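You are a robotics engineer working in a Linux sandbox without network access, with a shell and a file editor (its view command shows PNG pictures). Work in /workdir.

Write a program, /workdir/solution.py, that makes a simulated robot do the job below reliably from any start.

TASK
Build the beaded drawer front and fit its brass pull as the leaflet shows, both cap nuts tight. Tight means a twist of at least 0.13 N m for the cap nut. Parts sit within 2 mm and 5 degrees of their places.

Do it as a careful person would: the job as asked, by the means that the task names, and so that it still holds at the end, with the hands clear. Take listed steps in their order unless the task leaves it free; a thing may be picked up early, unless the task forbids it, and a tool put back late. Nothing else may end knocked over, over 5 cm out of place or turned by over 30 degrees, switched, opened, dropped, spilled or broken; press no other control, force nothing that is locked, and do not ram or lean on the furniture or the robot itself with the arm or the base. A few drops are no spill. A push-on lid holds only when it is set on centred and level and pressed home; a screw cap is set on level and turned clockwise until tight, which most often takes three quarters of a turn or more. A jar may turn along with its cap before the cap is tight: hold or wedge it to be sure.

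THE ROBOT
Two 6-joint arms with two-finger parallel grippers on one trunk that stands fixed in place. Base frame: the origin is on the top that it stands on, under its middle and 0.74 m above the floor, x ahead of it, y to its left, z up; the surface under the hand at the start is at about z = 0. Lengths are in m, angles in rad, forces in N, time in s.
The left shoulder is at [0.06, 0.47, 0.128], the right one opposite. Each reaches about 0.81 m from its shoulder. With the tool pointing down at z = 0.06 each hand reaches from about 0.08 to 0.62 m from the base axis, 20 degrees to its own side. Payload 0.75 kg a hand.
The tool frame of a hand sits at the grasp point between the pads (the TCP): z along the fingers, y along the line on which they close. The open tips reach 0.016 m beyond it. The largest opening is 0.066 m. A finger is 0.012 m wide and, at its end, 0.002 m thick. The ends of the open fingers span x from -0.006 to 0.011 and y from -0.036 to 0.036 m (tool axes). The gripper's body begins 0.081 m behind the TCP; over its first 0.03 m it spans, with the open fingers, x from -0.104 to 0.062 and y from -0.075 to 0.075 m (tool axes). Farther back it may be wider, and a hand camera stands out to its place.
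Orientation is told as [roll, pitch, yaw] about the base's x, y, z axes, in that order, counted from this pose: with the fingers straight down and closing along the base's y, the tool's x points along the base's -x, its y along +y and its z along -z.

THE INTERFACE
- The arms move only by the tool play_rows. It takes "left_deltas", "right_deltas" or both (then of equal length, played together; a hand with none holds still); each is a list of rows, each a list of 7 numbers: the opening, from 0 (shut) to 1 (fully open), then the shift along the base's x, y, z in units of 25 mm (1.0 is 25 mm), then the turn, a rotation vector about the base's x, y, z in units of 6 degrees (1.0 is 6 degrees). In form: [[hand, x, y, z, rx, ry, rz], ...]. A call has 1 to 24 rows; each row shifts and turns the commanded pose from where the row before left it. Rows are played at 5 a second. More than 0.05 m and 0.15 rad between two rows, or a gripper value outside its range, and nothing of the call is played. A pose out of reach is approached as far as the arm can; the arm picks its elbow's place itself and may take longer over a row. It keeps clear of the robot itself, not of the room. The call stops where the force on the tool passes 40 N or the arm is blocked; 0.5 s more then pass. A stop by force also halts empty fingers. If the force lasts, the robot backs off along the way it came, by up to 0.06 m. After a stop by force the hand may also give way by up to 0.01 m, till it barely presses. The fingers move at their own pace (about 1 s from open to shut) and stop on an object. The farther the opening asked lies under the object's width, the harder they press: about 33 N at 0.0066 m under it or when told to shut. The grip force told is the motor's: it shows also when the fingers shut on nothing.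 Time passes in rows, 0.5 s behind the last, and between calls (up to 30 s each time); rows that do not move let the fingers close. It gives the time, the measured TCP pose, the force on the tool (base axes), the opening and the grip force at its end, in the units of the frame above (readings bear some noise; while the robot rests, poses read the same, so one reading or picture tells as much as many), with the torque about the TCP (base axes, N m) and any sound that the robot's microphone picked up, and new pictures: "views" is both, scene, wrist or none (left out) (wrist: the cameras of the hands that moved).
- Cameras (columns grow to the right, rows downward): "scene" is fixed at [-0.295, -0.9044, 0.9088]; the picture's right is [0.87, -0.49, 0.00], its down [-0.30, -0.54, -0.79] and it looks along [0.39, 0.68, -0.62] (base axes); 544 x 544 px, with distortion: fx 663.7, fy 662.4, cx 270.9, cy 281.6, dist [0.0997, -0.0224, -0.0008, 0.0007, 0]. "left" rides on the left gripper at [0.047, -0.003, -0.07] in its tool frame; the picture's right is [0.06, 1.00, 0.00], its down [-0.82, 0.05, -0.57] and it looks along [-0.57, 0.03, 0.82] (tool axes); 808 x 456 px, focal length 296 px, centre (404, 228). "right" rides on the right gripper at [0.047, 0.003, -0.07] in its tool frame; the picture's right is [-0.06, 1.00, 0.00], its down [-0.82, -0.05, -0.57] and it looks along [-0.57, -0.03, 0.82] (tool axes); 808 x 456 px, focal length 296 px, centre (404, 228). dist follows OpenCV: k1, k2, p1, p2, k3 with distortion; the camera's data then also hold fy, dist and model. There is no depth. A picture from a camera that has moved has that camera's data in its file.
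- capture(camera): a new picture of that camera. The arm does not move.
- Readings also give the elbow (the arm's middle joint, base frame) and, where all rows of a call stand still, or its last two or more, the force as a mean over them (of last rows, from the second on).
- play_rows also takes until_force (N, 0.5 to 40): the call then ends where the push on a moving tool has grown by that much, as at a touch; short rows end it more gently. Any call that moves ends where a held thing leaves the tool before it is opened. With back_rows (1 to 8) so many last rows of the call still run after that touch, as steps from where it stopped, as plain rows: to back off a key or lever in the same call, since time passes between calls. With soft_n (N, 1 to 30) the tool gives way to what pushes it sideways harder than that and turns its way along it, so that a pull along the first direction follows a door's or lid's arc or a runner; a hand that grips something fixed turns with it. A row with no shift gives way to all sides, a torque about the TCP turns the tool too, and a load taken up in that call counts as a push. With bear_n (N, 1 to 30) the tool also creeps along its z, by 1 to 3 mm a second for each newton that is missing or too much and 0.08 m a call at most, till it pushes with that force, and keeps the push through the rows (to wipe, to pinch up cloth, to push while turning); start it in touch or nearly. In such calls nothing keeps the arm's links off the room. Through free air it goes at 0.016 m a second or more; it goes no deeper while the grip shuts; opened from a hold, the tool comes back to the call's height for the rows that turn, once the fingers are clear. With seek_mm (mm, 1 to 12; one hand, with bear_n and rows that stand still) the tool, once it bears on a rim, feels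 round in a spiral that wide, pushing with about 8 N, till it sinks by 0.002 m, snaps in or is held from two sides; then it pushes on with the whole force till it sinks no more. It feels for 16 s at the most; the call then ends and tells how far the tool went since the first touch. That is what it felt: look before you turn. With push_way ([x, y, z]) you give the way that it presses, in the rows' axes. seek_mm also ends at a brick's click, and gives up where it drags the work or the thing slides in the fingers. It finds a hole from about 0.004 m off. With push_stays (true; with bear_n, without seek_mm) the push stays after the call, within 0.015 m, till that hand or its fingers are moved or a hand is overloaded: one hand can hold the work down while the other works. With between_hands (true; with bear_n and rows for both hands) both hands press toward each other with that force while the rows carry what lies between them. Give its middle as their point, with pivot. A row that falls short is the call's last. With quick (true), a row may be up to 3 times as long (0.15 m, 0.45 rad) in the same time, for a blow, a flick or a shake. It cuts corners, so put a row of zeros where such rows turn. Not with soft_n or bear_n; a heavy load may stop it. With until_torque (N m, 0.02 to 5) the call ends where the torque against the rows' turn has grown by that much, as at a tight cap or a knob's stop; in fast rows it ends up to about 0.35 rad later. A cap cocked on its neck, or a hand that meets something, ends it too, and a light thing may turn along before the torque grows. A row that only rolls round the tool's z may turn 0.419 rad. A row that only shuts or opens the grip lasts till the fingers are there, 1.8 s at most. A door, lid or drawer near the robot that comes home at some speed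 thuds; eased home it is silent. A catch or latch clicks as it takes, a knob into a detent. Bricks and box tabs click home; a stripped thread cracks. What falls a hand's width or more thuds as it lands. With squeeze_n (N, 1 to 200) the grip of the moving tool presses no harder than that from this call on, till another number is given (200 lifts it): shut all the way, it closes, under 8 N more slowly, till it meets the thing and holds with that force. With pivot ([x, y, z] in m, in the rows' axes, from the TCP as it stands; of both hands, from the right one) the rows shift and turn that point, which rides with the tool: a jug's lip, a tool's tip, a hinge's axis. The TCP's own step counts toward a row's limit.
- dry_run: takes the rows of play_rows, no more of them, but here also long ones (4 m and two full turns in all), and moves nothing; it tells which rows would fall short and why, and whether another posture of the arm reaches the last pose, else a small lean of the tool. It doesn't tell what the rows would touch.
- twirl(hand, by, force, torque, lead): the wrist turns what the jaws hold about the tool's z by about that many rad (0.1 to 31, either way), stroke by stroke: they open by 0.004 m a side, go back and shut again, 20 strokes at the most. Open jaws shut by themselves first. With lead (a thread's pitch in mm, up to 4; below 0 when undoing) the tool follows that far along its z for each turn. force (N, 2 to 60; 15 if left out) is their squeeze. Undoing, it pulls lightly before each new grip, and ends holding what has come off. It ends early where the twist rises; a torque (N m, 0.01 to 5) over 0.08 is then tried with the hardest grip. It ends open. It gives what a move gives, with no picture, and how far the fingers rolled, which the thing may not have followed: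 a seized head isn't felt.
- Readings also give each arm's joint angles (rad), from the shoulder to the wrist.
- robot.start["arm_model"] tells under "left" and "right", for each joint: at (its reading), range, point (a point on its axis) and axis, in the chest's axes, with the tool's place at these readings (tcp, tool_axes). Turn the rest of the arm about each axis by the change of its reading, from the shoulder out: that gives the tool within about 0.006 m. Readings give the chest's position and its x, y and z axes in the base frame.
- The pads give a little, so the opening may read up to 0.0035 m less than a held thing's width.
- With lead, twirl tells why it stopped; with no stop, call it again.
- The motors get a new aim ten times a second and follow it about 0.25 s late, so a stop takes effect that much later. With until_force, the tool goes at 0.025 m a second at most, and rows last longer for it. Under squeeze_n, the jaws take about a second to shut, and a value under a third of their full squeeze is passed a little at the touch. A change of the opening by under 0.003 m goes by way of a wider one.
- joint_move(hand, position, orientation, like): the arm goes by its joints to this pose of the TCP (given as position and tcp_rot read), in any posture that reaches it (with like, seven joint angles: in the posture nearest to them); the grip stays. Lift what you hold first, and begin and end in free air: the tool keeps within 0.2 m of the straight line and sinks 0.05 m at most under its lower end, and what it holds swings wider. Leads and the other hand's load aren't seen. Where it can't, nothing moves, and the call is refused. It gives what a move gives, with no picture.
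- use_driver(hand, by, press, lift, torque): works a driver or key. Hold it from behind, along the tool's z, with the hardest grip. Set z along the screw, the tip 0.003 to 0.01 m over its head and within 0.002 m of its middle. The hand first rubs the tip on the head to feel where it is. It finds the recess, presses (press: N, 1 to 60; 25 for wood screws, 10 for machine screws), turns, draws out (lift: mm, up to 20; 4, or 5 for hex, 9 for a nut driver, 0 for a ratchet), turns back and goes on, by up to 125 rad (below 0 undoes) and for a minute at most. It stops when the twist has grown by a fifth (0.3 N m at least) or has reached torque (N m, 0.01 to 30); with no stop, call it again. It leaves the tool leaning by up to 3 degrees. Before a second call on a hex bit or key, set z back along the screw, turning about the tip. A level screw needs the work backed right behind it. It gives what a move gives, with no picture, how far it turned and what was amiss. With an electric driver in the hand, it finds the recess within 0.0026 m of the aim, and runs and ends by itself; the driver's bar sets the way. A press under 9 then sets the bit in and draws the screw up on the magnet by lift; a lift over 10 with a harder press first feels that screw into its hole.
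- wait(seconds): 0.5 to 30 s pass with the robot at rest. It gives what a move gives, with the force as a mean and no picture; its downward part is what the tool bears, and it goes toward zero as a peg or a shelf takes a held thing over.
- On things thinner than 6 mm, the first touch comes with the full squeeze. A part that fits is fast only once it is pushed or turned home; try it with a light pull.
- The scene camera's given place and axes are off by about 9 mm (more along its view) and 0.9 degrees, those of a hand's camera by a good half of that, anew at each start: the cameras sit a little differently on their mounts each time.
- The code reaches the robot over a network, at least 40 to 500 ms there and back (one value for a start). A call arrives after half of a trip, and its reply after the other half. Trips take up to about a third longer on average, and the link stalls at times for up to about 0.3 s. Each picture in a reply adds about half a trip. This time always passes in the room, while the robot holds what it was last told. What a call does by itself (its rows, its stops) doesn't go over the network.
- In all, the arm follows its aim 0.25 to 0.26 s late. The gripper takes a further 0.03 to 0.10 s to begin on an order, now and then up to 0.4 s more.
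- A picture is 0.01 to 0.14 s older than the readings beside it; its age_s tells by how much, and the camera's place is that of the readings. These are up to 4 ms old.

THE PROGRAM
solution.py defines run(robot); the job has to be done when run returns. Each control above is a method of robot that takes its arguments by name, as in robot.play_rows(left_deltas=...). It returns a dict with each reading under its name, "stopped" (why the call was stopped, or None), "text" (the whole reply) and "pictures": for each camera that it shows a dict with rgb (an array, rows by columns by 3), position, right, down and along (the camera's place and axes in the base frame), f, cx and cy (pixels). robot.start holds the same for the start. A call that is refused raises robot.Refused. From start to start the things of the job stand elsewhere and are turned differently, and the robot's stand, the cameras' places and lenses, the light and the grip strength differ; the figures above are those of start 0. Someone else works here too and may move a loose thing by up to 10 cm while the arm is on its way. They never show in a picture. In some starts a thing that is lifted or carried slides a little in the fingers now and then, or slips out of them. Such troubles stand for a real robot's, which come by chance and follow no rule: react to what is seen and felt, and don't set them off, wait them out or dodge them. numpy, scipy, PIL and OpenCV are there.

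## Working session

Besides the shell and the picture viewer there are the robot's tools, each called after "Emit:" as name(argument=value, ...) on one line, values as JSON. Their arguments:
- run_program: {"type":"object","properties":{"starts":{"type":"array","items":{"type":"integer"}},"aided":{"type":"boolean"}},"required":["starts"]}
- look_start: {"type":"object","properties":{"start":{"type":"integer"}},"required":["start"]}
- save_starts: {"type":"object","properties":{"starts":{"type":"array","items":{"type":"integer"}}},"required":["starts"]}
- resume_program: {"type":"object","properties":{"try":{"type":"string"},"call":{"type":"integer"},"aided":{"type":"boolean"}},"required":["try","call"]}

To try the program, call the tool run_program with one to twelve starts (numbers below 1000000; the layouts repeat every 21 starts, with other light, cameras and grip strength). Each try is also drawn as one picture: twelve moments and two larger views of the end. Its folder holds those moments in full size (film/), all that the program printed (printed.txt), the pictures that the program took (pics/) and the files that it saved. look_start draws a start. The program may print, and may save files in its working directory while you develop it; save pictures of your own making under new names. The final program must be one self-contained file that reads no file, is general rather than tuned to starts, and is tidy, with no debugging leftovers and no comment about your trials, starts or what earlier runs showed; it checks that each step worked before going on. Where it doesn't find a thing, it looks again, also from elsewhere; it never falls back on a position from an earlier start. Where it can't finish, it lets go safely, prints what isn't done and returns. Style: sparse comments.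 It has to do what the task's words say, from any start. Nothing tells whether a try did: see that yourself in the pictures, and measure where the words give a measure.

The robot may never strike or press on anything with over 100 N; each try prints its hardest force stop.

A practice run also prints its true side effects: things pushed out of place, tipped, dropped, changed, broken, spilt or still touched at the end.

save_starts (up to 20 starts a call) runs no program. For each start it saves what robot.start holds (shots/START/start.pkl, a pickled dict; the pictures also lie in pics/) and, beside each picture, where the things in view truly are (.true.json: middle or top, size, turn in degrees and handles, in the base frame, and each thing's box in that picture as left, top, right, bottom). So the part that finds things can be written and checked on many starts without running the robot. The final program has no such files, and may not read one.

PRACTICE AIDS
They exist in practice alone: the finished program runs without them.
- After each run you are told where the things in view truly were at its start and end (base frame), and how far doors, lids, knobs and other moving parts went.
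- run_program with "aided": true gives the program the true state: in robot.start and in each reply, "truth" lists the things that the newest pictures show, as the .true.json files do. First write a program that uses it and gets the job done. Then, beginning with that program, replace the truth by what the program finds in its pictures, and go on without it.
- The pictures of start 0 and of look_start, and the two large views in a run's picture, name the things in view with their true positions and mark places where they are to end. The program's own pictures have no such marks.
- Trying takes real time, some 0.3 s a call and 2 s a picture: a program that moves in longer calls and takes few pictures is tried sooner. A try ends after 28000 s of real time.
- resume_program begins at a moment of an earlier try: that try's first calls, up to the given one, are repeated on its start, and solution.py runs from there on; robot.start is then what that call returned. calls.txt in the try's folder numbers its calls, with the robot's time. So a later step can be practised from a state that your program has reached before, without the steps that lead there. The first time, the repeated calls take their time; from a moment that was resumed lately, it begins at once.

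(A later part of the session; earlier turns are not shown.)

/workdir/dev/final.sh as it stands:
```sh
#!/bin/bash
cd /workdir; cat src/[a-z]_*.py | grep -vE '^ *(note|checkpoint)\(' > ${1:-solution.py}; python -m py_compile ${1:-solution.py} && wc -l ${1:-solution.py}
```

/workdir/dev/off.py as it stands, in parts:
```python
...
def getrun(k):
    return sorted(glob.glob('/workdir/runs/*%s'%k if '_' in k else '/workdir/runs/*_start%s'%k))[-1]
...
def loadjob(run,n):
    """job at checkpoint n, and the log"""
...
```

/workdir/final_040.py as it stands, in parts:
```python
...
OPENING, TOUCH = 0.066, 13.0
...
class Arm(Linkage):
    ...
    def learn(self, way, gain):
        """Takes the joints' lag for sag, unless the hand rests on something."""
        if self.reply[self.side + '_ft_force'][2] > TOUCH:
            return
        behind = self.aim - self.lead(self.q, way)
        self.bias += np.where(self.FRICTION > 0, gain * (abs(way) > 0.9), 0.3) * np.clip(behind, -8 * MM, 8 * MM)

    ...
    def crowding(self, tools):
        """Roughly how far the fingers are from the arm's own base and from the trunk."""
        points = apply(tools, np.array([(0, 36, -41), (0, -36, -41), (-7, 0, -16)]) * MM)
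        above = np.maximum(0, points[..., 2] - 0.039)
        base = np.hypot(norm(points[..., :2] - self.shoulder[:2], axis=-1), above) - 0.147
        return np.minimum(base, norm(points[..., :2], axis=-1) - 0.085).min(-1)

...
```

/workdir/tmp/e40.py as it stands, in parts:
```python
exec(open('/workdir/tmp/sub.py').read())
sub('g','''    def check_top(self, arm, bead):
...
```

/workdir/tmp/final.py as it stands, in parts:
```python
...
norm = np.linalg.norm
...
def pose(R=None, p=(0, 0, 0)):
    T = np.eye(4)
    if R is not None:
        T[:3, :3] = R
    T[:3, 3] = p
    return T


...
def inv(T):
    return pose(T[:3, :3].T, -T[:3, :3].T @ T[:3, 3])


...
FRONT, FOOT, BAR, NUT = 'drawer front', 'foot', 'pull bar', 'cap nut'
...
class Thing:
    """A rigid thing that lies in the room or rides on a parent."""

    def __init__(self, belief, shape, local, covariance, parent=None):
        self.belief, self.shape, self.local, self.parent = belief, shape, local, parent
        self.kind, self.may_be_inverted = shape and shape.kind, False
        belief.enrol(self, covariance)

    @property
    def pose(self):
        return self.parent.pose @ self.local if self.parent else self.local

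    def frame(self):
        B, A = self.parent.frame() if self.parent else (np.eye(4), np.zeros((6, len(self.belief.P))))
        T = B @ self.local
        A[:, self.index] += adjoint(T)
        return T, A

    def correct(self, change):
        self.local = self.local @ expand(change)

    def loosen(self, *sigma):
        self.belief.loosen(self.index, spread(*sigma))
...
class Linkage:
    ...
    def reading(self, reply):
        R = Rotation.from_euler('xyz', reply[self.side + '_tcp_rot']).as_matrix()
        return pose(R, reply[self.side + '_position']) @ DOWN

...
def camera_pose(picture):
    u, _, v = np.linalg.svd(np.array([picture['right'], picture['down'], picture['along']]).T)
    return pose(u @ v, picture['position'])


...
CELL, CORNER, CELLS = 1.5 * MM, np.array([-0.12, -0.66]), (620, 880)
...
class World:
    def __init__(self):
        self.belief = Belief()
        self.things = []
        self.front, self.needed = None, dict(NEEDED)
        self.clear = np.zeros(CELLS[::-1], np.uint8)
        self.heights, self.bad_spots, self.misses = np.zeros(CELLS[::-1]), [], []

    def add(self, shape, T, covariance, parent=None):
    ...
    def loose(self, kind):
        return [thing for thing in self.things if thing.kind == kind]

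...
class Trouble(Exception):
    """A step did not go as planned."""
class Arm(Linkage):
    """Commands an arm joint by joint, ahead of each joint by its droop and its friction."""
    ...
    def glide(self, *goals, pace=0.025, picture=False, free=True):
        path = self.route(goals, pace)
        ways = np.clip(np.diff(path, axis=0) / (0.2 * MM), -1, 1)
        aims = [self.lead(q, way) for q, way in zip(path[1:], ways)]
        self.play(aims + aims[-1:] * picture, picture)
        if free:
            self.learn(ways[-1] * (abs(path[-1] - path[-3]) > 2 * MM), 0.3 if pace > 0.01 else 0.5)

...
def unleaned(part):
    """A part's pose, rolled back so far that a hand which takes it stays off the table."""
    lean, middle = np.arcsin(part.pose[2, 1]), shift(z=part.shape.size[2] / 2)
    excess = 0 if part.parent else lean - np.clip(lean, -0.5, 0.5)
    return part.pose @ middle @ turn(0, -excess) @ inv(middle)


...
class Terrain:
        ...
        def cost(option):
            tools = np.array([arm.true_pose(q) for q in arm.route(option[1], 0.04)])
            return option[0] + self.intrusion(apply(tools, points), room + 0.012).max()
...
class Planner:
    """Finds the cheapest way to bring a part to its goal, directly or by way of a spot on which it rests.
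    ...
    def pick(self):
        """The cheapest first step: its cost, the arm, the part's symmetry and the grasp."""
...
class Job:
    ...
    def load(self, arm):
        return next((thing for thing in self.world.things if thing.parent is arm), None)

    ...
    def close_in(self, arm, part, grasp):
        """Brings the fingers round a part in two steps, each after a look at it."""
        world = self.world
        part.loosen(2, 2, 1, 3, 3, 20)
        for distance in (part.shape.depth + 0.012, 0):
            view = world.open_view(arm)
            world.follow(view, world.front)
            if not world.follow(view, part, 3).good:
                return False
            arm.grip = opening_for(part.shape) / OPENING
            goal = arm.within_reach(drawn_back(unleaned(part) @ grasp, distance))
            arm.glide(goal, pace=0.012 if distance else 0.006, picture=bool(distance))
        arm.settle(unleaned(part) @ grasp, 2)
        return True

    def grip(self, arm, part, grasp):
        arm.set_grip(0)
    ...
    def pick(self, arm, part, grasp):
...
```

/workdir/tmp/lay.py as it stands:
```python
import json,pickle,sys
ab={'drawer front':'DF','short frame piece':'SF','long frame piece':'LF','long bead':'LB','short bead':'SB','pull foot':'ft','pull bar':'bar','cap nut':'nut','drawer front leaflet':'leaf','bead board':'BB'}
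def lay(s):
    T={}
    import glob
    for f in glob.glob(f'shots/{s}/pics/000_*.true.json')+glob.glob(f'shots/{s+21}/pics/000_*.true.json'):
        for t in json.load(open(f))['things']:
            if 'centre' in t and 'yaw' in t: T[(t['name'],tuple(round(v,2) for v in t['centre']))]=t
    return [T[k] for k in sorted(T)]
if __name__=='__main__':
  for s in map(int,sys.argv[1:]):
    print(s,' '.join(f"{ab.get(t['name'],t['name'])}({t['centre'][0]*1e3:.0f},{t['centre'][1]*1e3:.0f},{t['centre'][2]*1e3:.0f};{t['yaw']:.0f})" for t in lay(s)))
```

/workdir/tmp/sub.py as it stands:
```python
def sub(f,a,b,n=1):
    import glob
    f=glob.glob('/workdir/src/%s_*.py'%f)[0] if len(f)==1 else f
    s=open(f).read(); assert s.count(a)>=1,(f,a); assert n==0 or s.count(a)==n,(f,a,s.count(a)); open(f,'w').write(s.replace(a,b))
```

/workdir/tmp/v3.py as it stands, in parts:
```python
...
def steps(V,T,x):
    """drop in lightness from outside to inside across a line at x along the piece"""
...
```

```bash
cd /workdir; cat src/f_plan.py; ls runs/041_start293/ck
```

```text
# ---------------------------------------------------------------- choosing grasps and ways

FINGERTIPS = shift(2.6 * MM, 0, 16 * MM)
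CARRY = 0.09


def opening_for(shape):
    return shape.size[1] + 0.015


def drawn_back(tool, distance):
    """The tool pose moved as nearly upward as it can be without going sideways between the fingers."""
    up = np.cross(tool[:3, 1], np.cross((0, 0, 1), tool[:3, 1]))
    return shift(*distance * up / norm(up)) @ tool


def unleaned(part):
    """A part's pose, rolled back so far that a hand which takes it stays off the table."""
    lean, middle = np.arcsin(part.pose[2, 1]), shift(z=part.shape.size[2] / 2)
    excess = 0 if part.parent else lean - np.clip(lean, -0.5, 0.5)
    return part.pose @ middle @ turn(0, -excess) @ inv(middle)


def grasp_at(shape, x, degrees=0):
    centre = shift(z=FINGERTIPS[2, 3]) if shape is SHAPES[NUT] else FINGERTIPS
    tilt = np.radians(degrees)
    return shift(x, 0, shape.size[2] - shape.depth + 3 * MM * abs(np.sin(tilt))) @ turn(1, tilt) @ DOWN @ inv(centre)


def grasps(shape):
    """Tool poses in a part's frame, and what each costs."""
    length = shape.size[0]
    places, tilts = length * np.array([0, -0.15, 0.15, -0.3, 0.3]), range(-30, 31, 10)
    places = places[:5 if shape.kind in FRAMES else 3 if length > 0.05 else 1]
    if shape in TOPPLED and 'bead' in shape.kind:
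        places, tilts = np.array([-1, 1]) * min(0.18 * length, 0.025), range(-20, 21, 10)
    elif shape.fall_axis == 1:
        tilts = range(-45, 46, 5)
    options = list(itertools.product(places, tilts, (0, np.pi) if len(shape.turns) == 1 else (0,)))
    return (np.array([turn(2, yaw) @ grasp_at(shape, x, tilt) for x, tilt, yaw in options]),
            np.array([80 * abs(x) + 4 * np.radians(tilt) ** 2 for x, tilt, _ in options]))


def hand_points(opening):
    """Points on the hand, and the room that each should have under it."""
    wedge = finger_shape(opening).solids[0].points
    tips = np.vstack([wedge[:4] + f * (wedge[4:] - wedge[:4]) for f in (0, 0.05, 0.12, 0.25, 0.5, 1)])
    body = np.array(list(itertools.product((-104, -50, 10, 62), (-75, -25, 25, 75), (-81,)))) * MM
    points = np.vstack([tips, tips * (1, -1, 1), body])
    return points, 0.15 * (FINGERTIPS[2, 3] - points[:, 2])


def in_batches(function, items, size=1500):
    return np.concatenate([function(some) for some in np.array_split(items, 1 + len(items) // size)])


def look_up(heights, points):
    i, j = np.moveaxis(np.rint((points[..., :2] - CORNER) / CELL).astype(int), -1, 0)
    return heights[np.clip(j, 0, CELLS[1] - 1), np.clip(i, 0, CELLS[0] - 1)]


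class Terrain:
    """Heights over the table of all that is not held."""

    def __init__(self, world, without=None):
        self.front, self.tops = world.front, np.zeros(CELLS[::-1], np.float32)
        solids = [apply(thing.pose, solid.points) for thing in world.things
                  if thing is not without for solid in thing.shape.solids]
        for points in sorted(solids, key=lambda p: p[:, 2].max()):
            cv2.fillConvexPoly(self.tops, footprint(points), points[:, 2].max())
        self.tops = np.maximum(self.tops, world.heights)
        self.broad = cv2.dilate(self.tops, np.ones((7, 7)))
        for point in world.bad_spots:
            self.broad[disc(point[:2], 0.015) > 0] = 0.1

    def intrusion(self, points, room):
        return np.maximum(0, (look_up(self.tops, points) + room - points[..., 2]).max(-1))

    def effort(self, arm, tools, opening, rise=0.022):
        """Cost of working at each of these tool poses; infinite out of reach."""
        leeway = np.minimum(arm.leeway(tools), arm.leeway(shift(z=rise) @ tools))
        cost, ok = np.full(leeway.shape, np.inf), leeway > 0
        points, room = hand_points(opening)
        depth = in_batches(lambda some: self.intrusion(apply(some, points), room), tools[ok])
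        cost[ok] = 6 * np.exp(-leeway[ok] / 0.13) + 2 * np.sqrt(depth / MM) + depth / (5 * MM)
        cost[ok] += 3 * np.exp(-np.maximum(arm.crowding(tools[ok]), -0.03) / 0.01)
        return cost

    def spots(self, shape, count, margin=0.005):
        """Level places between the arms where a part can be set down, and what each costs."""
        steps = np.arange(-0.4, 0.4, 0.01)
        grid = self.front.pose @ np.array([shift(x, y) for x in steps for y in steps])
        grid = grid[(abs(grid[:, 1, 3]) < 0.2) & (abs(grid[:, 0, 3] - 0.3) < 0.2)]
        spots = (grid[:, None] @ turn(2, np.radians(np.arange(0, 180, 15)))).reshape(-1, 4, 4)
        sides = shape.size[:2] + 2 * margin
        along, across = (np.linspace(-side / 2, side / 2, 2 + int(side / 0.007)) for side in sides)

        def footing(some):
            points = apply(some, np.array(list(itertools.product(along, across, (0,)))))
            top = look_up(self.broad, points).max(1)
            return np.c_[top, (look_up(self.tops, points) > top[:, None] - 2 * MM).mean(1)]
        top, level = in_batches(footing, spots).T
        spots[:, 2, 3] = top
        known = (top < 2 * MM) | (abs(top - 0.026) < 2 * MM) & (shape.solids[0].stuff == BRASS)
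        cost = 10 * (1 - level) + 2 * (top < 0.02)
        keep = np.random.default_rng(0).permutation(np.flatnonzero((level > 0.85) & known))
        keep = keep[np.argsort(cost[keep].round(1), kind='stable')[:count]]
        return spots[keep], cost[keep]

    def way(self, arm, goal, load):
        """Poses to pass on the way to a goal so that the hand and its load stay clear."""
        points, room = hand_points(OPENING)
        if load:
            outline = np.linspace(load.shape.corners[:4], load.shape.corners[4:], 9).reshape(-1, 3)
            points, room = np.vstack([points, apply(load.local, outline)]), np.r_[room, np.zeros(len(outline))]
        middle = arm.true_pose((arm.q + arm.joints_for(goal)) / 2)
        inward = (arm.shoulder - middle[:3, 3])[:2]
        options = [(0, [goal])] + [(0.02 * (pull + rise), [shift(*pull * inward / norm(inward), rise) @ middle, goal])
                                   for pull, rise in ((0.07, 0.03), (0.14, 0.03), (0.1, 0.09))]

        def cost(option):
            tools = np.array([arm.true_pose(q) for q in arm.route(option[1], 0.04)])
            return option[0] + self.intrusion(apply(tools, points), room + 0.012).max()
        return min(options, key=cost)[1]


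class Planner:
    """Finds the cheapest way to bring a part to its goal, directly or by way of a spot on which it rests.

    The goal of an upright part is its place; that of a toppled one is a pose from which it falls the right way.
    """

    RELAY = 4

    def __init__(self, world, arms, part, target):
        self.arms, self.part, self.shape = arms, part, part.shape
        self.terrain = Terrain(world, part)
        self.grasps, self.costs = grasps(self.shape)
        self.turns, self.opening = self.shape.turns, opening_for(self.shape)
        self.goals, self.extra = target @ self.turns, 0
        if self.shape in TOPPLED and 'bead' not in part.kind:
            self.goals, self.extra = self.brinks()

    def brinks(self):
        shape = self.shape
        spots, cost = self.terrain.spots(shape, 1200 // len(self.turns), 0.012)
        balance = np.degrees(np.arctan2(shape.size[1 - shape.fall_axis], shape.size[2]))
        options = [(spots @ turn(2, yaw) @ shape.rolled(shape.fall_axis, -balance - more) @ symmetry, cost + 40 / more)
                   for yaw in (0, np.pi) for more in (14, 24) for symmetry in self.turns]
        return np.concatenate([poses for poses, _ in options]), np.concatenate([cost for _, cost in options])[:, None]

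    def gripping(self, arm, poses, grasps):
        def effort(some):
            return self.terrain.effort(arm, some[..., None, :, :] @ grasps, self.opening)
        return in_batches(effort, poses, 300)

    def efforts(self, arm, poses, grasps):
        """Costs by pose, symmetry and grasp."""
        return self.gripping(arm, poses[:, None] @ self.turns, grasps)

    def finish(self, arm, grasps):
        """Costs by goal and grasp."""
        if self.shape in TOPPLED:
            if 'bead' in self.part.kind:
                return np.zeros((1, len(grasps)))
            return self.gripping(arm, self.goals, grasps) + self.extra
        tools = (shift(z=0.008) @ self.goals)[:, None] @ grasps
        cost = self.terrain.effort(arm, tools, self.shape.size[1], 0.04 if self.part.kind == FOOT else 0.014)
        if self.part.kind == NUT:
            # a nut is turned about the tool's axis, and its first stroke has to be a long one
            cost[:, grasps[:, 2, 2] > -0.995] = np.inf
            cost += 2 * np.maximum(0, arm.solve(tools)[..., 5] + 1.5)
        return cost

    def onward(self):
        """Spots, and the cost of finishing from each."""
        spots, cost = self.terrain.spots(self.shape, 5000 // max(2, len(self.turns)))
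        if len(self.turns) == 1:
            spots, cost = np.concatenate([spots, spots @ turn(2, np.pi)]), np.tile(cost, 2)
        best = np.full(len(spots), np.inf)
        for arm in self.arms:
            rest = self.finish(arm, self.grasps).min(0, initial=np.inf) + self.costs
            ok = np.isfinite(rest)
            if ok.any():
                best = np.minimum(best, (self.efforts(arm, spots, self.grasps[ok]).min(1) + rest[ok]).min(1))
        ok = np.isfinite(best)
        return spots[ok], (best + cost + self.RELAY)[ok]

    def pick(self):
        """The cheapest first step: its cost, the arm, the part's symmetry and the grasp."""
        starts = np.array([self.efforts(arm, self.part.pose[None], self.grasps)[0] + self.costs for arm in self.arms])
        rests = np.array([self.finish(arm, self.grasps).min(0, initial=np.inf) for arm in self.arms])
        if (starts + rests[:, None]).min() > self.RELAY + 2:
            spots, onward = self.onward()
            for k, arm in enumerate(self.arms):
                ok = np.isfinite(starts[k]).any(0)
                if ok.any() and len(spots):
                    relay = (self.efforts(arm, spots, self.grasps[ok]).min(1) + onward[:, None]).min(0)
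                    rests[k, ok] = np.minimum(rests[k, ok], relay)
        total = starts + rests[:, None]
        for k, s, g in zip(*np.unravel_index(np.argsort(total, axis=None)[:40], total.shape)):
            tool = self.part.pose @ self.turns[s] @ self.grasps[g]
            if np.isfinite(total[k, s, g]) and self.arms[k].can_reach(tool, self.opening):
                return total[k, s, g], self.arms[k], self.turns[s], self.grasps[g]
        return np.inf, None, None, None

    def put(self, arm, aside=False):
        """Where the held part goes next: the pose, and whether that is its goal."""
        grasp = inv(self.part.local)[None]
        direct = self.finish(arm, grasp)[:, 0]
        cost = np.inf if aside else direct.min(initial=np.inf)
        if cost > self.RELAY + 2:
            # a part that has swung far in the fingers is set down askew, and the table levels it
            tips, tilt = grasp[0] @ FINGERTIPS, np.arcsin(grasp[0, 0, 2])
            askew = tips @ turn(1, np.sign(tips[0, 0]) * (np.clip(tilt, -0.6, 0.6) - tilt)) @ inv(tips)
            spots, onward = self.onward()
            total = self.efforts(arm, spots, askew @ grasp)[..., 0] + onward[:, None]
            if len(spots) and total.min() < cost:
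                k, s = np.unravel_index(total.argmin(), total.shape)
                return spots[k] @ self.turns[s] @ askew, False
            if np.isinf(cost):
                raise Trouble('no place for the %s is within reach' % self.part.kind)
        return self.goals[direct.argmin()], True
0_0.00.pk
114_309.10.pk
142_383.40.pk
163_428.90.pk
185_482.00.pk
210_538.90.pk
232_585.30.pk
257_641.70.pk
278_678.40.pk
27_96.50.pk
312_764.90.pk
338_818.90.pk
71_214.40.pk
92_256.60.pk
```

```bash
cd /workdir; export OMP_NUM_THREADS=1; python - <<'E'
exec(open('/workdir/tmp/sub.py').read())
sub('e','''        if self.reply[self.side + '_ft_force'][2] > TOUCH:
            return
''','''        if self.pressing:
            return
''')
sub('e','''    @property
    def twist(self):
''','''    @property
    def pressing(self):
        return self.reply[self.side + '_ft_force'][2] > TOUCH

    @property
    def twist(self):
''')
sub('d','''        self.heights, self.bad_spots, self.misses = np.zeros(CELLS[::-1]), [], []
''','''        self.heights, self.bad_spots, self.misses, self.barred = np.zeros(CELLS[::-1]), [], [], []
''')
sub('f','''        self.front, self.tops = world.front, np.zeros(CELLS[::-1], np.float32)
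''','''        self.front, self.barred, self.tops = world.front, world.barred, np.zeros(CELLS[::-1], np.float32)
''')
sub('f','''        cost[ok] += 3 * np.exp(-np.maximum(arm.crowding(tools[ok]), -0.03) / 0.01)
''','''        cost[ok] += 3 * np.exp(-np.maximum(arm.crowding(tools[ok]), -0.03) / 0.01)
        for barred in self.barred:
            across = norm(np.cross(tools[ok][:, :3, 1], barred[:3, 1]), axis=1)
            cost[ok] += 4 * np.exp(-(norm((tools[ok] - barred) @ (0, 0, -0.1, 1), axis=1) + 0.1 * across) / 0.04)
''')
sub('g','''            arm.glide(goal, pace=0.012 if distance else 0.006, picture=bool(distance))
''','''            arm.glide(goal, pace=0.012 if distance else 0.006, picture=bool(distance))
            if arm.pressing and (arm.pose - goal)[2, 3] > part.shape.depth:
                world.barred.append(unleaned(part) @ grasp)
                raise Trouble('something is in the way of the hand')
''')
E
cat > tmp/f9.py <<'E'
exec(open('/workdir/dev/off.py').read())
job,L=loadjob(getrun('041_start293'),257); w=job.world; w.barred=[]; Arm.can_reach=lambda *a:True
part=max(w.loose(FOOT),key=lambda t:t.pose[0,3]); places=job.steps[0][1]; print(job.steps[0][0],len(places))
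for k in range(5):
    t=time.time(); cost,arm,sym,grasp=Planner(w,job.arms,part,w.front.pose@places[0]).pick(); T=part.pose@sym@grasp
    print('cost %.1f'%cost,arm.side,'x',(T[:3,0]*100).round(),'y',(T[:3,1]*100).round(),'z',(T[:3,2]*100).round(),'%.1fs'%(time.time()-t)); w.barred.append(T)
for r,ns in (('040_start314',[333]),('040_start293',[287,323,395,441,730,776]),):
    for n in ns:
        p=json.load(open('runs/%s/pics/%03d_right.json'%(r,n))); a=job.arms[1]; T=camera_pose(p)@inv(inv(a.reading(L[0]['out']))@camera_pose(L[0]['out']['pictures']['right']))
        print(r,n,(T[:3,3]*1e3).round(),'x',(T[:3,0]*100).round(),'y',(T[:3,1]*100).round(),'z',(T[:3,2]*100).round())
E
python tmp/f9.py; dev/final.sh tmp/final.py; diff tmp/final.py final_040.py; awk 'length>120' tmp/final.py | wc -l
```

```text
foot 2
cost 0.5 right x [-88.  45. -17.] y [46. 89.  0.] z [ 15.  -8. -98.] 0.0s
cost 0.7 right x [45. 88. 17.] y [ 89. -46.   0.] z [  8.  15. -98.] 0.0s
cost 2.7 right x [ 77. -39.  50.] y [-46. -89.  -0.] z [ 45. -23. -87.] 0.0s
cost 2.9 right x [39. 77. 50.] y [ 89. -46.   0.] z [ 23.  45. -87.] 0.0s
cost 4.5 right x [-46. -89.  -0.] y [-89.  46.  -0.] z [   0.    0. -100.] 0.0s
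040_start314 333 [ 618. -342.   48.] x [51. 83. 21.] y [ 86. -52.  -4.] z [  8.  20. -98.]
040_start293 287 [ 615. -330.   53.] x [ 83. -54.  15.] y [-54. -84.  -5.] z [ 15.  -4. -99.]
040_start293 323 [ 615. -330.   50.] x [ 83. -54.  15.] y [-54. -84.  -6.] z [ 16.  -3. -99.]
040_start293 395 [ 621. -333.   57.] x [-84.  52. -15.] y [52. 85.  6.] z [ 16.  -3. -99.]
040_start293 441 [ 621. -335.   57.] x [-84.  52. -14.] y [52. 85.  6.] z [ 15.  -3. -99.]
040_start293 730 [ 620. -334.   55.] x [-84.  52. -15.] y [52. 85.  6.] z [ 16.  -3. -99.]
040_start293 776 [ 621. -338.   48.] x [-84.  52. -14.] y [52. 85.  5.] z [ 15.  -3. -99.]
2138 tmp/final.py
838c838
<         self.heights, self.bad_spots, self.misses, self.barred = np.zeros(CELLS[::-1]), [], [], []
---
>         self.heights, self.bad_spots, self.misses = np.zeros(CELLS[::-1]), [], []
1127c1127
<         if self.pressing:
---
>         if self.reply[self.side + '_ft_force'][2] > TOUCH:
1241,1244d1240
<     def pressing(self):
<         return self.reply[self.side + '_ft_force'][2] > TOUCH
< 
<     @property
1330c1326
<         self.front, self.barred, self.tops = world.front, world.barred, np.zeros(CELLS[::-1], np.float32)
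---
>         self.front, self.tops = world.front, np.zeros(CELLS[::-1], np.float32)
1351,1353d1346
<         for barred in self.barred:
<             across = norm(np.cross(tools[ok][:, :3, 1], barred[:3, 1]), axis=1)
<             cost[ok] += 4 * np.exp(-(norm((tools[ok] - barred) @ (0, 0, -0.1, 1), axis=1) + 0.1 * across) / 0.04)
1670,1672d1662
<             if arm.pressing and (arm.pose - goal)[2, 3] > part.shape.depth:
<                 world.barred.append(unleaned(part) @ grasp)
<                 raise Trouble('something is in the way of the hand')
0
```

```bash
cd /workdir && cat dev/final.sh && ls -la solution.py final_040.py tmp/final.py && cmp solution.py final_040.py; diff final_040.py tmp/final.py
```

```text
#!/bin/bash
cd /workdir; cat src/[a-z]_*.py | grep -vE '^ *(note|checkpoint)\(' > ${1:-solution.py}; python -m py_compile ${1:-solution.py} && wc -l ${1:-solution.py}
-rw-r--r-- 1 agent agent 103415 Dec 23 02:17 final_040.py
-rw-r--r-- 1 agent agent 103415 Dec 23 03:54 solution.py
-rw-r--r-- 1 agent agent 103961 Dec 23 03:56 tmp/final.py
838c838
<         self.heights, self.bad_spots, self.misses = np.zeros(CELLS[::-1]), [], []
---
>         self.heights, self.bad_spots, self.misses, self.barred = np.zeros(CELLS[::-1]), [], [], []
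1127c1127
<         if self.reply[self.side + '_ft_force'][2] > TOUCH:
---
>         if self.pressing:
1240a1241,1244
>     def pressing(self):
>         return self.reply[self.side + '_ft_force'][2] > TOUCH
> 
>     @property
1326c1330
<         self.front, self.tops = world.front, np.zeros(CELLS[::-1], np.float32)
---
>         self.front, self.barred, self.tops = world.front, world.barred, np.zeros(CELLS[::-1], np.float32)
1346a1351,1353
>         for barred in self.barred:
>             across = norm(np.cross(tools[ok][:, :3, 1], barred[:3, 1]), axis=1)
>             cost[ok] += 4 * np.exp(-(norm((tools[ok] - barred) @ (0, 0, -0.1, 1), axis=1) + 0.1 * across) / 0.04)
1662a1670,1672
>             if arm.pressing and (arm.pose - goal)[2, 3] > part.shape.depth:
>                 world.barred.append(unleaned(part) @ grasp)
>                 raise Trouble('something is in the way of the hand')
```

```bash
cd /workdir && dev/final.sh && cp solution.py final_042.py && cmp solution.py tmp/final.py
```

```text
2138 solution.py
```

Emit:
run_program(starts=[304,305,306,307,335,356])

```text
start 304: the program ran to its end; ended at 1134 s after 509 calls; force stops 0; side effects: none; picture: runs/042_start304/film.png
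truly, at the start (base frame, m): drawer front middle [0.28, 0.095, 0.031], turned -90.0 degrees; short frame piece middle [0.062, 0.258, 0.007], turned 113.0 degrees; long frame piece middle [0.347, 0.399, 0.013], turned -90.0 degrees; long bead middle [0.418, -0.205, 0.017], turned -90.0 degrees; short bead middle [0.338, -0.145, 0.017], turned -90.0 degrees; pull foot middle [0.415, -0.051, 0.01], turned 122.0 degrees; short frame piece middle [0.277, 0.399, 0.013], turned -90.0 degrees; long frame piece middle [0.417, 0.399, 0.013], turned -90.0 degrees; long bead middle [0.378, -0.205, 0.017], turned -90.0 degrees; short bead middle [0.338, -0.265, 0.017], turned -90.0 degrees; pull foot middle [0.3, -0.308, 0.016], turned 19.0 degrees; pull bar middle [0.28, -0.205, 0.017], turned -90.0 degrees; cap nut middle [0.194, -0.237, 0.013], turned 13.0 degrees; cap nut middle [0.211, -0.284, 0.013], turned 32.0 degrees; drawer front leaflet middle [0.575, 0.098, 0.133], turned -90.0 degrees; bead board middle [0.31, -0.205, 0.007], turned -90.0 degrees
truly, at the end (base frame, m): drawer front middle [0.279, 0.096, 0.031], turned -92.0 degrees; short frame piece middle [0.273, -0.035, 0.019], turned -2.0 degrees; long frame piece middle [0.349, 0.093, 0.019], turned -92.0 degrees; long bead middle [0.234, 0.098, 0.023], turned -92.0 degrees; short bead middle [0.282, 0.201, 0.023], turned 178.0 degrees; pull foot middle [0.281, 0.143, 0.036], turned 178.0 degrees; short frame piece middle [0.284, 0.226, 0.019], turned -2.0 degrees; long frame piece middle [0.208, 0.099, 0.019], turned -92.0 degrees; long bead middle [0.324, 0.093, 0.023], turned 88.0 degrees; short bead middle [0.275, -0.01, 0.023], turned -2.0 degrees; pull foot middle [0.277, 0.048, 0.036], turned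 178.0 degrees; pull bar middle [0.278, 0.096, 0.05], turned 87.0 degrees; cap nut middle [0.277, 0.048, 0.061], turned 142.0 degrees; cap nut middle [0.281, 0.144, 0.061], turned -140.0 degrees; blue pyjama top middle [0.274, -0.45, 0.029]; frame board middle [0.312, 0.399, 0.005], turned -90.0 degrees
Cap nut: the wrist holds 0.24 N m at rest.
Trying again: stopped in row 3 (left hand): the held thing left the tool; the commanded pose is now the measured one.
Cap nut: the wrist holds 0.19 N m at rest.
Done.

start 305: the program ran to its end; ended at 1287 s after 601 calls; force stops 0; side effects: none; picture: runs/042_start305/film.png
truly, at the start (base frame, m): drawer front middle [0.324, 0.016, 0.031], turned -3.0 degrees; short frame piece middle [0.141, 0.291, 0.007], turned -91.0 degrees; long frame piece middle [0.395, 0.295, 0.013], turned -90.0 degrees; long bead middle [0.474, -0.301, 0.017], turned -90.0 degrees; short bead middle [0.393, -0.241, 0.017], turned -90.0 degrees; pull foot middle [0.134, -0.088, 0.01], turned -27.0 degrees; short frame piece middle [0.325, 0.295, 0.013], turned -90.0 degrees; long frame piece middle [0.465, 0.295, 0.013], turned -90.0 degrees; long bead middle [0.434, -0.301, 0.017], turned -90.0 degrees; short bead middle [0.394, -0.361, 0.017], turned -90.0 degrees; pull foot middle [0.364, -0.395, 0.016], turned 20.0 degrees; pull bar middle [0.336, -0.301, 0.017], turned -90.0 degrees; cap nut middle [0.268, -0.329, 0.013], turned -90.0 degrees; cap nut middle [0.268, -0.389, 0.013], turned -90.0 degrees; bead board middle [0.366, -0.301, 0.007], turned -90.0 degrees; blue pyjama top middle [0.324, -0.55, 0.029]
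truly, at the end (base frame, m): drawer front middle [0.306, 0.019, 0.031], turned 2.0 degrees; short frame piece middle [0.437, 0.024, 0.019], turned 92.0 degrees; long frame piece middle [0.309, -0.051, 0.019], turned -178.0 degrees; long bead middle [0.309, -0.026, 0.023], turned 2.0 degrees; short bead middle [0.202, 0.016, 0.023], turned -88.0 degrees; pull foot middle [0.354, 0.021, 0.036], turned 92.0 degrees; short frame piece middle [0.177, 0.014, 0.019], turned -88.0 degrees; long frame piece middle [0.304, 0.089, 0.019], turned -178.0 degrees; long bead middle [0.306, 0.064, 0.023], turned 2.0 degrees; short bead middle [0.412, 0.024, 0.023], turned 92.0 degrees; pull foot middle [0.259, 0.018, 0.036], turned -177.0 degrees; pull bar middle [0.306, 0.019, 0.05], turned 2.0 degrees; cap nut middle [0.258, 0.017, 0.061], turned 66.0 degrees; cap nut middle [0.354, 0.021, 0.061], turned -71.0 degrees; blue pyjama top middle [0.324, -0.55, 0.029]; fingertip towel middle [0.28, 0.56, 0.023]
Trying again: the cap nut has slipped from the fingers.
Cap nut: the wrist holds 0.21 N m at rest.
Trying again: the cap nut is not where it was.
Trying again: the cap nut does not go in.
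Cap nut: the wrist holds 0.21 N m at rest.
Done.

start 306: the program ran to its end; ended at 1206 s after 552 calls; force stops 0; side effects: none; picture: runs/042_start306/film.png
truly, at the start (base frame, m): drawer front middle [0.346, 0.093, 0.031], turned -91.0 degrees; short frame piece middle [0.285, 0.383, 0.013], turned 102.0 degrees; long frame piece middle [0.395, 0.395, 0.013], turned -90.0 degrees; long bead middle [0.468, -0.205, 0.017], turned -90.0 degrees; short bead middle [0.388, -0.145, 0.017], turned -90.0 degrees; pull foot middle [0.218, 0.041, 0.01], turned 156.0 degrees; short frame piece middle [0.575, 0.407, 0.007], turned -120.0 degrees; long frame piece middle [0.465, 0.395, 0.013], turned -90.0 degrees; long bead middle [0.428, -0.205, 0.017], turned -90.0 degrees; short bead middle [0.388, -0.265, 0.017], turned -90.0 degrees; pull foot middle [0.112, -0.081, 0.01], turned -108.0 degrees; pull bar middle [0.33, -0.205, 0.017], turned -90.0 degrees; cap nut middle [0.262, -0.233, 0.013], turned -90.0 degrees; cap nut middle [0.246, -0.29, 0.013], turned 165.0 degrees; bead board middle [0.36, -0.205, 0.007], turned -90.0 degrees; frame board middle [0.36, 0.395, 0.005], turned -90.0 degrees
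truly, at the end (base frame, m): drawer front middle [0.337, 0.113, 0.031], turned -93.0 degrees; short frame piece middle [0.343, 0.244, 0.019], turned 177.0 degrees; long frame piece middle [0.406, 0.11, 0.019], turned 87.0 degrees; long bead middle [0.382, 0.113, 0.023], turned -93.0 degrees; short bead middle [0.332, 0.009, 0.023], turned -3.0 degrees; pull foot middle [0.339, 0.162, 0.036], turned 87.0 degrees; short frame piece middle [0.33, -0.016, 0.019], turned 177.0 degrees; long frame piece middle [0.267, 0.117, 0.019], turned -93.0 degrees; long bead middle [0.291, 0.117, 0.023], turned 87.0 degrees; short bead middle [0.341, 0.219, 0.023], turned -3.0 degrees; pull foot middle [0.335, 0.066, 0.036], turned 177.0 degrees; pull bar middle [0.337, 0.113, 0.05], turned 87.0 degrees; cap nut middle [0.339, 0.161, 0.061], turned -17.0 degrees; cap nut middle [0.335, 0.066, 0.061], turned 19.0 degrees; blue pyjama top middle [0.324, -0.45, 0.029]; frame board middle [0.36, 0.395, 0.005], turned -90.0 degrees
Trying again: the short frame piece is not where it was.
Cap nut: the wrist holds 0.15 N m at rest.
Cap nut: the wrist holds 0.18 N m at rest.
Done.

start 307: the program ran to its end; ended at 1221 s after 512 calls; force stops 0; side effects: none; picture: runs/042_start307/film.png
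truly, at the start (base frame, m): drawer front middle [0.31, 0.06, 0.031], turned 13.0 degrees; short frame piece middle [0.247, 0.345, 0.013], turned -86.0 degrees; long frame piece middle [0.387, 0.354, 0.013], turned -86.0 degrees; long bead middle [0.461, -0.273, 0.017], turned -91.0 degrees; short bead middle [0.382, -0.212, 0.017], turned -91.0 degrees; pull foot middle [0.463, -0.101, 0.01], turned -42.0 degrees; short frame piece middle [0.317, 0.349, 0.013], turned -86.0 degrees; long frame piece middle [0.457, 0.359, 0.013], turned -86.0 degrees; long bead middle [0.421, -0.272, 0.017], turned -91.0 degrees; short bead middle [0.379, -0.332, 0.017], turned -91.0 degrees; pull foot middle [0.152, -0.087, 0.01], turned 36.0 degrees; pull bar middle [0.323, -0.27, 0.017], turned -91.0 degrees; cap nut middle [0.254, -0.297, 0.013], turned -91.0 degrees; cap nut middle [0.253, -0.357, 0.013], turned -91.0 degrees; bead board middle [0.353, -0.271, 0.007], turned -91.0 degrees; blue pyjama top middle [0.324, -0.5, 0.029]
truly, at the end (base frame, m): drawer front middle [0.304, 0.058, 0.031], turned 18.0 degrees; short frame piece middle [0.428, 0.097, 0.019], turned 108.0 degrees; long frame piece middle [0.325, -0.009, 0.019], turned -162.0 degrees; long bead middle [0.291, 0.101, 0.023], turned -162.0 degrees; short bead middle [0.204, 0.026, 0.023], turned -72.0 degrees; pull foot middle [0.258, 0.043, 0.036], turned 17.0 degrees; short frame piece middle [0.18, 0.018, 0.019], turned -72.0 degrees; long frame piece middle [0.282, 0.124, 0.019], turned 18.0 degrees; long bead middle [0.317, 0.015, 0.023], turned 18.0 degrees; short bead middle [0.404, 0.09, 0.023], turned 108.0 degrees; pull foot middle [0.35, 0.073, 0.036], turned 18.0 degrees; pull bar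 middle [0.304, 0.058, 0.05], turned 18.0 degrees; cap nut middle [0.258, 0.043, 0.061], turned 66.0 degrees; cap nut middle [0.349, 0.072, 0.061], turned -135.0 degrees; blue pyjama top middle [0.324, -0.5, 0.029]; fingertip towel middle [0.28, 0.61, 0.023]
Trying again: stopped in row 5 (left hand): the held thing left the tool; the commanded pose is now the measured one.
Cap nut: the wrist holds 0.25 N m at rest.
Cap nut: the wrist holds 0.21 N m at rest.
Done.

start 335: the program ran to its end; ended at 1375 s after 694 calls; force stops 0; side effects: none; picture: runs/042_start335/film.png
truly, at the start (base frame, m): drawer front middle [0.335, -0.025, 0.031], turned -13.0 degrees; short frame piece middle [0.255, 0.245, 0.013], turned -90.0 degrees; long frame piece middle [0.395, 0.245, 0.013], turned -90.0 degrees; long bead middle [0.468, -0.355, 0.017], turned -90.0 degrees; short bead middle [0.388, -0.295, 0.017], turned -90.0 degrees; pull foot middle [0.622, -0.333, 0.01], turned 152.0 degrees; short frame piece middle [0.146, 0.26, 0.007], turned 85.0 degrees; long frame piece middle [0.465, 0.245, 0.013], turned -90.0 degrees; long bead middle [0.428, -0.355, 0.017], turned -90.0 degrees; short bead middle [0.388, -0.415, 0.017], turned -90.0 degrees; pull foot middle [0.181, -0.367, 0.01], turned 174.0 degrees; pull bar middle [0.33, -0.355, 0.017], turned -90.0 degrees; cap nut middle [0.262, -0.383, 0.013], turned -90.0 degrees; cap nut middle [0.262, -0.443, 0.013], turned -90.0 degrees; fingertip towel middle [0.454, 0.479, 0.019]; bead board middle [0.36, -0.355, 0.007], turned -90.0 degrees
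truly, at the end (base frame, m): drawer front middle [0.323, -0.035, 0.031], turned -14.0 degrees; short frame piece middle [0.196, -0.004, 0.019], turned -104.0 degrees; long frame piece middle [0.306, -0.103, 0.019], turned 166.0 degrees; long bead middle [0.311, -0.078, 0.023], turned -14.0 degrees; short bead middle [0.425, -0.059, 0.023], turned 76.0 degrees; pull foot middle [0.368, -0.047, 0.036], turned 76.0 degrees; short frame piece middle [0.449, -0.066, 0.019], turned 76.0 degrees; long frame piece middle [0.339, 0.033, 0.019], turned -14.0 degrees; long bead middle [0.332, 0.009, 0.023], turned -14.0 degrees; short bead middle [0.221, -0.009, 0.023], turned -104.0 degrees; pull foot middle [0.275, -0.024, 0.036], turned -104.0 degrees; pull bar middle [0.322, -0.035, 0.05], turned -14.0 degrees; cap nut middle [0.276, -0.024, 0.061], turned 87.0 degrees; cap nut middle [0.369, -0.047, 0.061], turned 49.0 degrees; fingertip towel middle [0.28, 0.51, 0.023]; blue pyjama top middle [0.324, -0.6, 0.029]
Trying again: the foot is out of reach.
Trying again: the foot is not where it was.
Trying again: something is in the way of the hand.
Trying again: something is in the way of the hand.
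Cap nut: the wrist holds 0.17 N m at rest.
Cap nut: the wrist holds 0.17 N m at rest.
Done.

start 356: the program ran to its end; ended at 1750 s after 679 calls; force stops 0; side effects: none; picture: runs/042_start356/film.png
truly, at the start (base frame, m): drawer front middle [0.335, -0.025, 0.031], turned -13.0 degrees; short frame piece middle [0.255, 0.245, 0.013], turned -90.0 degrees; long frame piece middle [0.395, 0.245, 0.013], turned -90.0 degrees; long bead middle [0.468, -0.355, 0.017], turned -90.0 degrees; short bead middle [0.388, -0.295, 0.017], turned -90.0 degrees; pull foot middle [0.622, -0.333, 0.01], turned 152.0 degrees; short frame piece middle [0.146, 0.26, 0.007], turned 85.0 degrees; long frame piece middle [0.465, 0.245, 0.013], turned -90.0 degrees; long bead middle [0.428, -0.355, 0.017], turned -90.0 degrees; short bead middle [0.388, -0.415, 0.017], turned -90.0 degrees; pull bar middle [0.33, -0.355, 0.017], turned -90.0 degrees; cap nut middle [0.262, -0.383, 0.013], turned -90.0 degrees; cap nut middle [0.262, -0.443, 0.013], turned -90.0 degrees; bead board middle [0.36, -0.355, 0.007], turned -90.0 degrees; frame board middle [0.36, 0.245, 0.005], turned -90.0 degrees; drawer front leaflet middle [0.62, -0.077, 0.133], turned -90.0 degrees
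truly, at the end (base frame, m): drawer front middle [0.326, -0.033, 0.031], turned -12.0 degrees; short frame piece middle [0.198, -0.006, 0.019], turned -102.0 degrees; long frame piece middle [0.311, -0.101, 0.019], turned 168.0 degrees; long bead middle [0.316, -0.077, 0.023], turned -12.0 degrees; short bead middle [0.428, -0.056, 0.023], turned 78.0 degrees; pull foot middle [0.373, -0.043, 0.036], turned 78.0 degrees; short frame piece middle [0.453, -0.06, 0.019], turned 78.0 degrees; long frame piece middle [0.34, 0.035, 0.019], turned -12.0 degrees; long bead middle [0.336, 0.011, 0.023], turned -12.0 degrees; short bead middle [0.222, -0.012, 0.023], turned -102.0 degrees; pull foot middle [0.279, -0.023, 0.036], turned -103.0 degrees; pull bar middle [0.325, -0.033, 0.05], turned -12.0 degrees; cap nut middle [0.279, -0.023, 0.061], turned 75.0 degrees; cap nut middle [0.372, -0.043, 0.061], turned 49.0 degrees; fingertip towel middle [0.28, 0.51, 0.023]; blue pyjama top middle [0.324, -0.6, 0.029]
Trying again: stopped in row 4 (left hand): the held thing left the tool; the commanded pose is now the measured one.
Trying again: the foot is not where it was.
Trying again: the foot is not where it was.
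Trying again: the foot is not where it was.
Trying again: something is in the way of the hand.
Trying again: something is in the way of the hand.
Cap nut: the wrist holds 0.21 N m at rest.
Cap nut: the wrist holds 0.23 N m at rest.
Done.
```

```bash
cd /workdir && cat tmp/chk37.py | head -60; ls runs/042_start304; for s in 304 305 306 307 335 356; do echo "== $s"; tail -5 runs/042_start$s/printed.txt; done
```

```text
import numpy as np
from scipy.optimize import least_squares
D={
273:"D 324 45 31 -92;S 328 175 19 178;L 393 43 19 88;B 369 43 23 -92;b 318 -60 23 -2;F 325 94 36 178;S 319 -85 19 -2;L 254 48 19 -92;B 278 46 23 88;b 327 151 23 -2;F 322 -3 36 -92;P 323 46 50 88;N 325 93 61 14;N 322 -3 61 52",
276:"D 355 108 31 -90;S 355 -22 19 180;L 426 108 19 90;B 401 108 23 -90;b 355 214 23 0;F 355 60 36 0;S 356 238 19 0;L 285 109 19 -90;B 311 107 23 90;b 356 3 23 0;F 356 156 36 180;P 355 109 50 89;N 356 156 61 70;N 355 60 61 100",
277:"D 317 -26 31 -91;S 320 104 19 -2;L 387 -28 19 89;B 271 -26 23 -91;b 315 -131 23 -1;F 316 -74 36 178;S 313 -156 19 -1;L 246 -24 19 89;B 362 -27 23 89;b 318 79 23 -1;F 318 22 36 -2;P 317 -26 50 88;N 315 -74 61 16;N 318 22 61 15",
278:"D 318 -24 31 -90;S 318 -155 19 0;L 388 -24 19 90;B 272 -25 23 90;b 317 -130 23 -180;F 318 -72 36 90;S 317 106 19 -180;L 248 -25 19 -90;B 363 -25 23 90;b 317 81 23 0;P 318 -24 50 90;N 318 -72 61 50;N 318 24 61 133",
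281:"D 347 46 31 -92;S 342 -84 19 178;L 417 43 19 -92;B 302 49 23 -92;b 343 -59 23 -2;F 349 95 36 -2;S 352 176 19 178;L 277 49 19 -92;B 392 45 23 88;b 350 151 23 -2;F 346 -1 36 178;P 348 47 50 88;N 349 94 61 83;N 345 -2 61 -6",
286:"D 302 65 31 17;S 426 103 19 107;L 323 -2 19 -163;B 314 22 23 17;b 201 36 23 -73;F 256 51 36 17;S 178 27 19 -73;L 282 132 19 17;B 289 108 23 17;b 403 95 23 107;F 348 79 36 17;P 302 65 50 17;N 256 51 61 15;N 348 79 61 -62",
288:"D 288 142 31 -162;S 164 102 19 -72;L 266 209 19 18;B 302 99 23 -162;b 388 175 23 108;F 333 158 36 109;S 411 183 19 -72;L 309 76 19 -162;B 274 185 23 18;b 188 110 23 108;F 241 127 36 18;P 288 142 50 18;N 333 157 61 103;N 242 127 61 88",
289:"D 332 45 31 -93;S 326 -86 19 177;L 402 41 19 87;B 287 47 23 87;b 327 -60 23 -3;F 335 92 36 177;S 338 175 19 177;L 262 48 19 -93;B 378 43 23 87;b 337 149 23 -2;F 330 -4 36 -3;P 332 44 50 87;N 330 -3 61 -137;N 334 92 61 104",
290:"D 274 90 31 -95;S 284 220 19 176;L 204 96 19 -95;B 229 95 23 85;b 282 195 23 176;F 279 138 36 -4;S 264 -39 19 175;L 344 85 19 -95;B 319 88 23 86;b 266 -14 23 -4;F 271 42 36 -95;P 274 91 50 85;N 270 42 61 -26;N 278 138 61 -111",
291:"D 327 180 31 22;S 207 130 19 -68;L 300 245 19 22;B 344 138 23 -158;b 425 219 23 -68;F 283 161 36 -68;S 448 230 19 -68;L 354 115 19 -158;B 311 222 23 -158;b 230 141 23 112;F 371 198 36 -68;P 328 180 50 -158;N 372 198 61 -69;N 283 161 61 96"}
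G=dict(D=(0,0,31,0,180),S=(130,0,19,90,180),L=(0,70,19,0,180),B=(0,45,23,0,180),b=(105,0,23,90,180),F=(48,0,36,0,90),P=(0,0,50,0,180),N=(48,0,61,0,1e-9))
for s,t in D.items():
    R=[(r.split()[0],np.array(r.split()[1:],float)) for r in t.split(';')]; d=R[0][1]
    def errs(p,kinds=None):
        c,n=np.cos(np.radians(p[2])),np.sin(np.radians(p[2])); out=[]
        for k,v in R:
            if kinds and k not in kinds: continue
            x,y=(v[:2]-p[:2])@[[c,-n],[n,c]]; g=G[k]
            out.append((x-np.sign(x)*g[0],y-np.sign(y)*g[1],v[2]-g[2],(v[3]-p[2]-g[3]+g[4]/2)%g[4]-g[4]/2))
        return np.array(out)
    p0=d[[0,1,3]]; p=least_squares(lambda p:errs(p,'DSLN')[:,:2].ravel(),p0,bounds=(p0-.5,p0+.5)).x
    e=errs(p); n=np.linalg.norm(e[:,:3],axis=1); raw=np.linalg.norm(errs(p0)[:,:3],axis=1)
    print(s,len(R)-1,'parts; worst %.1f mm (%s), as rounded %.1f; worst turn %.1f deg; z %.0f'%(n.max(),R[n.argmax()][0],raw.max(),abs(e[:,3]).max(),abs(e[:,2]).max()))
calls.txt
film
film.png
pics
printed.txt
solution.py
== 304
Cap nut: the wrist holds 0.24 N m at rest.
Trying again: stopped in row 3 (left hand): the held thing left the tool; the commanded pose is now the measured one.
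Cap nut: the wrist holds 0.19 N m at rest.
Done.
== 305
Cap nut: the wrist holds 0.21 N m at rest.
Trying again: the cap nut is not where it was.
Trying again: the cap nut does not go in.
Cap nut: the wrist holds 0.21 N m at rest.
Done.
== 306
Trying again: the short frame piece is not where it was.
Cap nut: the wrist holds 0.15 N m at rest.
Cap nut: the wrist holds 0.18 N m at rest.
Done.
== 307
Trying again: stopped in row 5 (left hand): the held thing left the tool; the commanded pose is now the measured one.
Cap nut: the wrist holds 0.25 N m at rest.
Cap nut: the wrist holds 0.21 N m at rest.
Done.
== 335
Trying again: something is in the way of the hand.
Trying again: something is in the way of the hand.
Cap nut: the wrist holds 0.17 N m at rest.
Cap nut: the wrist holds 0.17 N m at rest.
Done.
== 356
Trying again: something is in the way of the hand.
Trying again: something is in the way of the hand.
Cap nut: the wrist holds 0.21 N m at rest.
Cap nut: the wrist holds 0.23 N m at rest.
Done.
```

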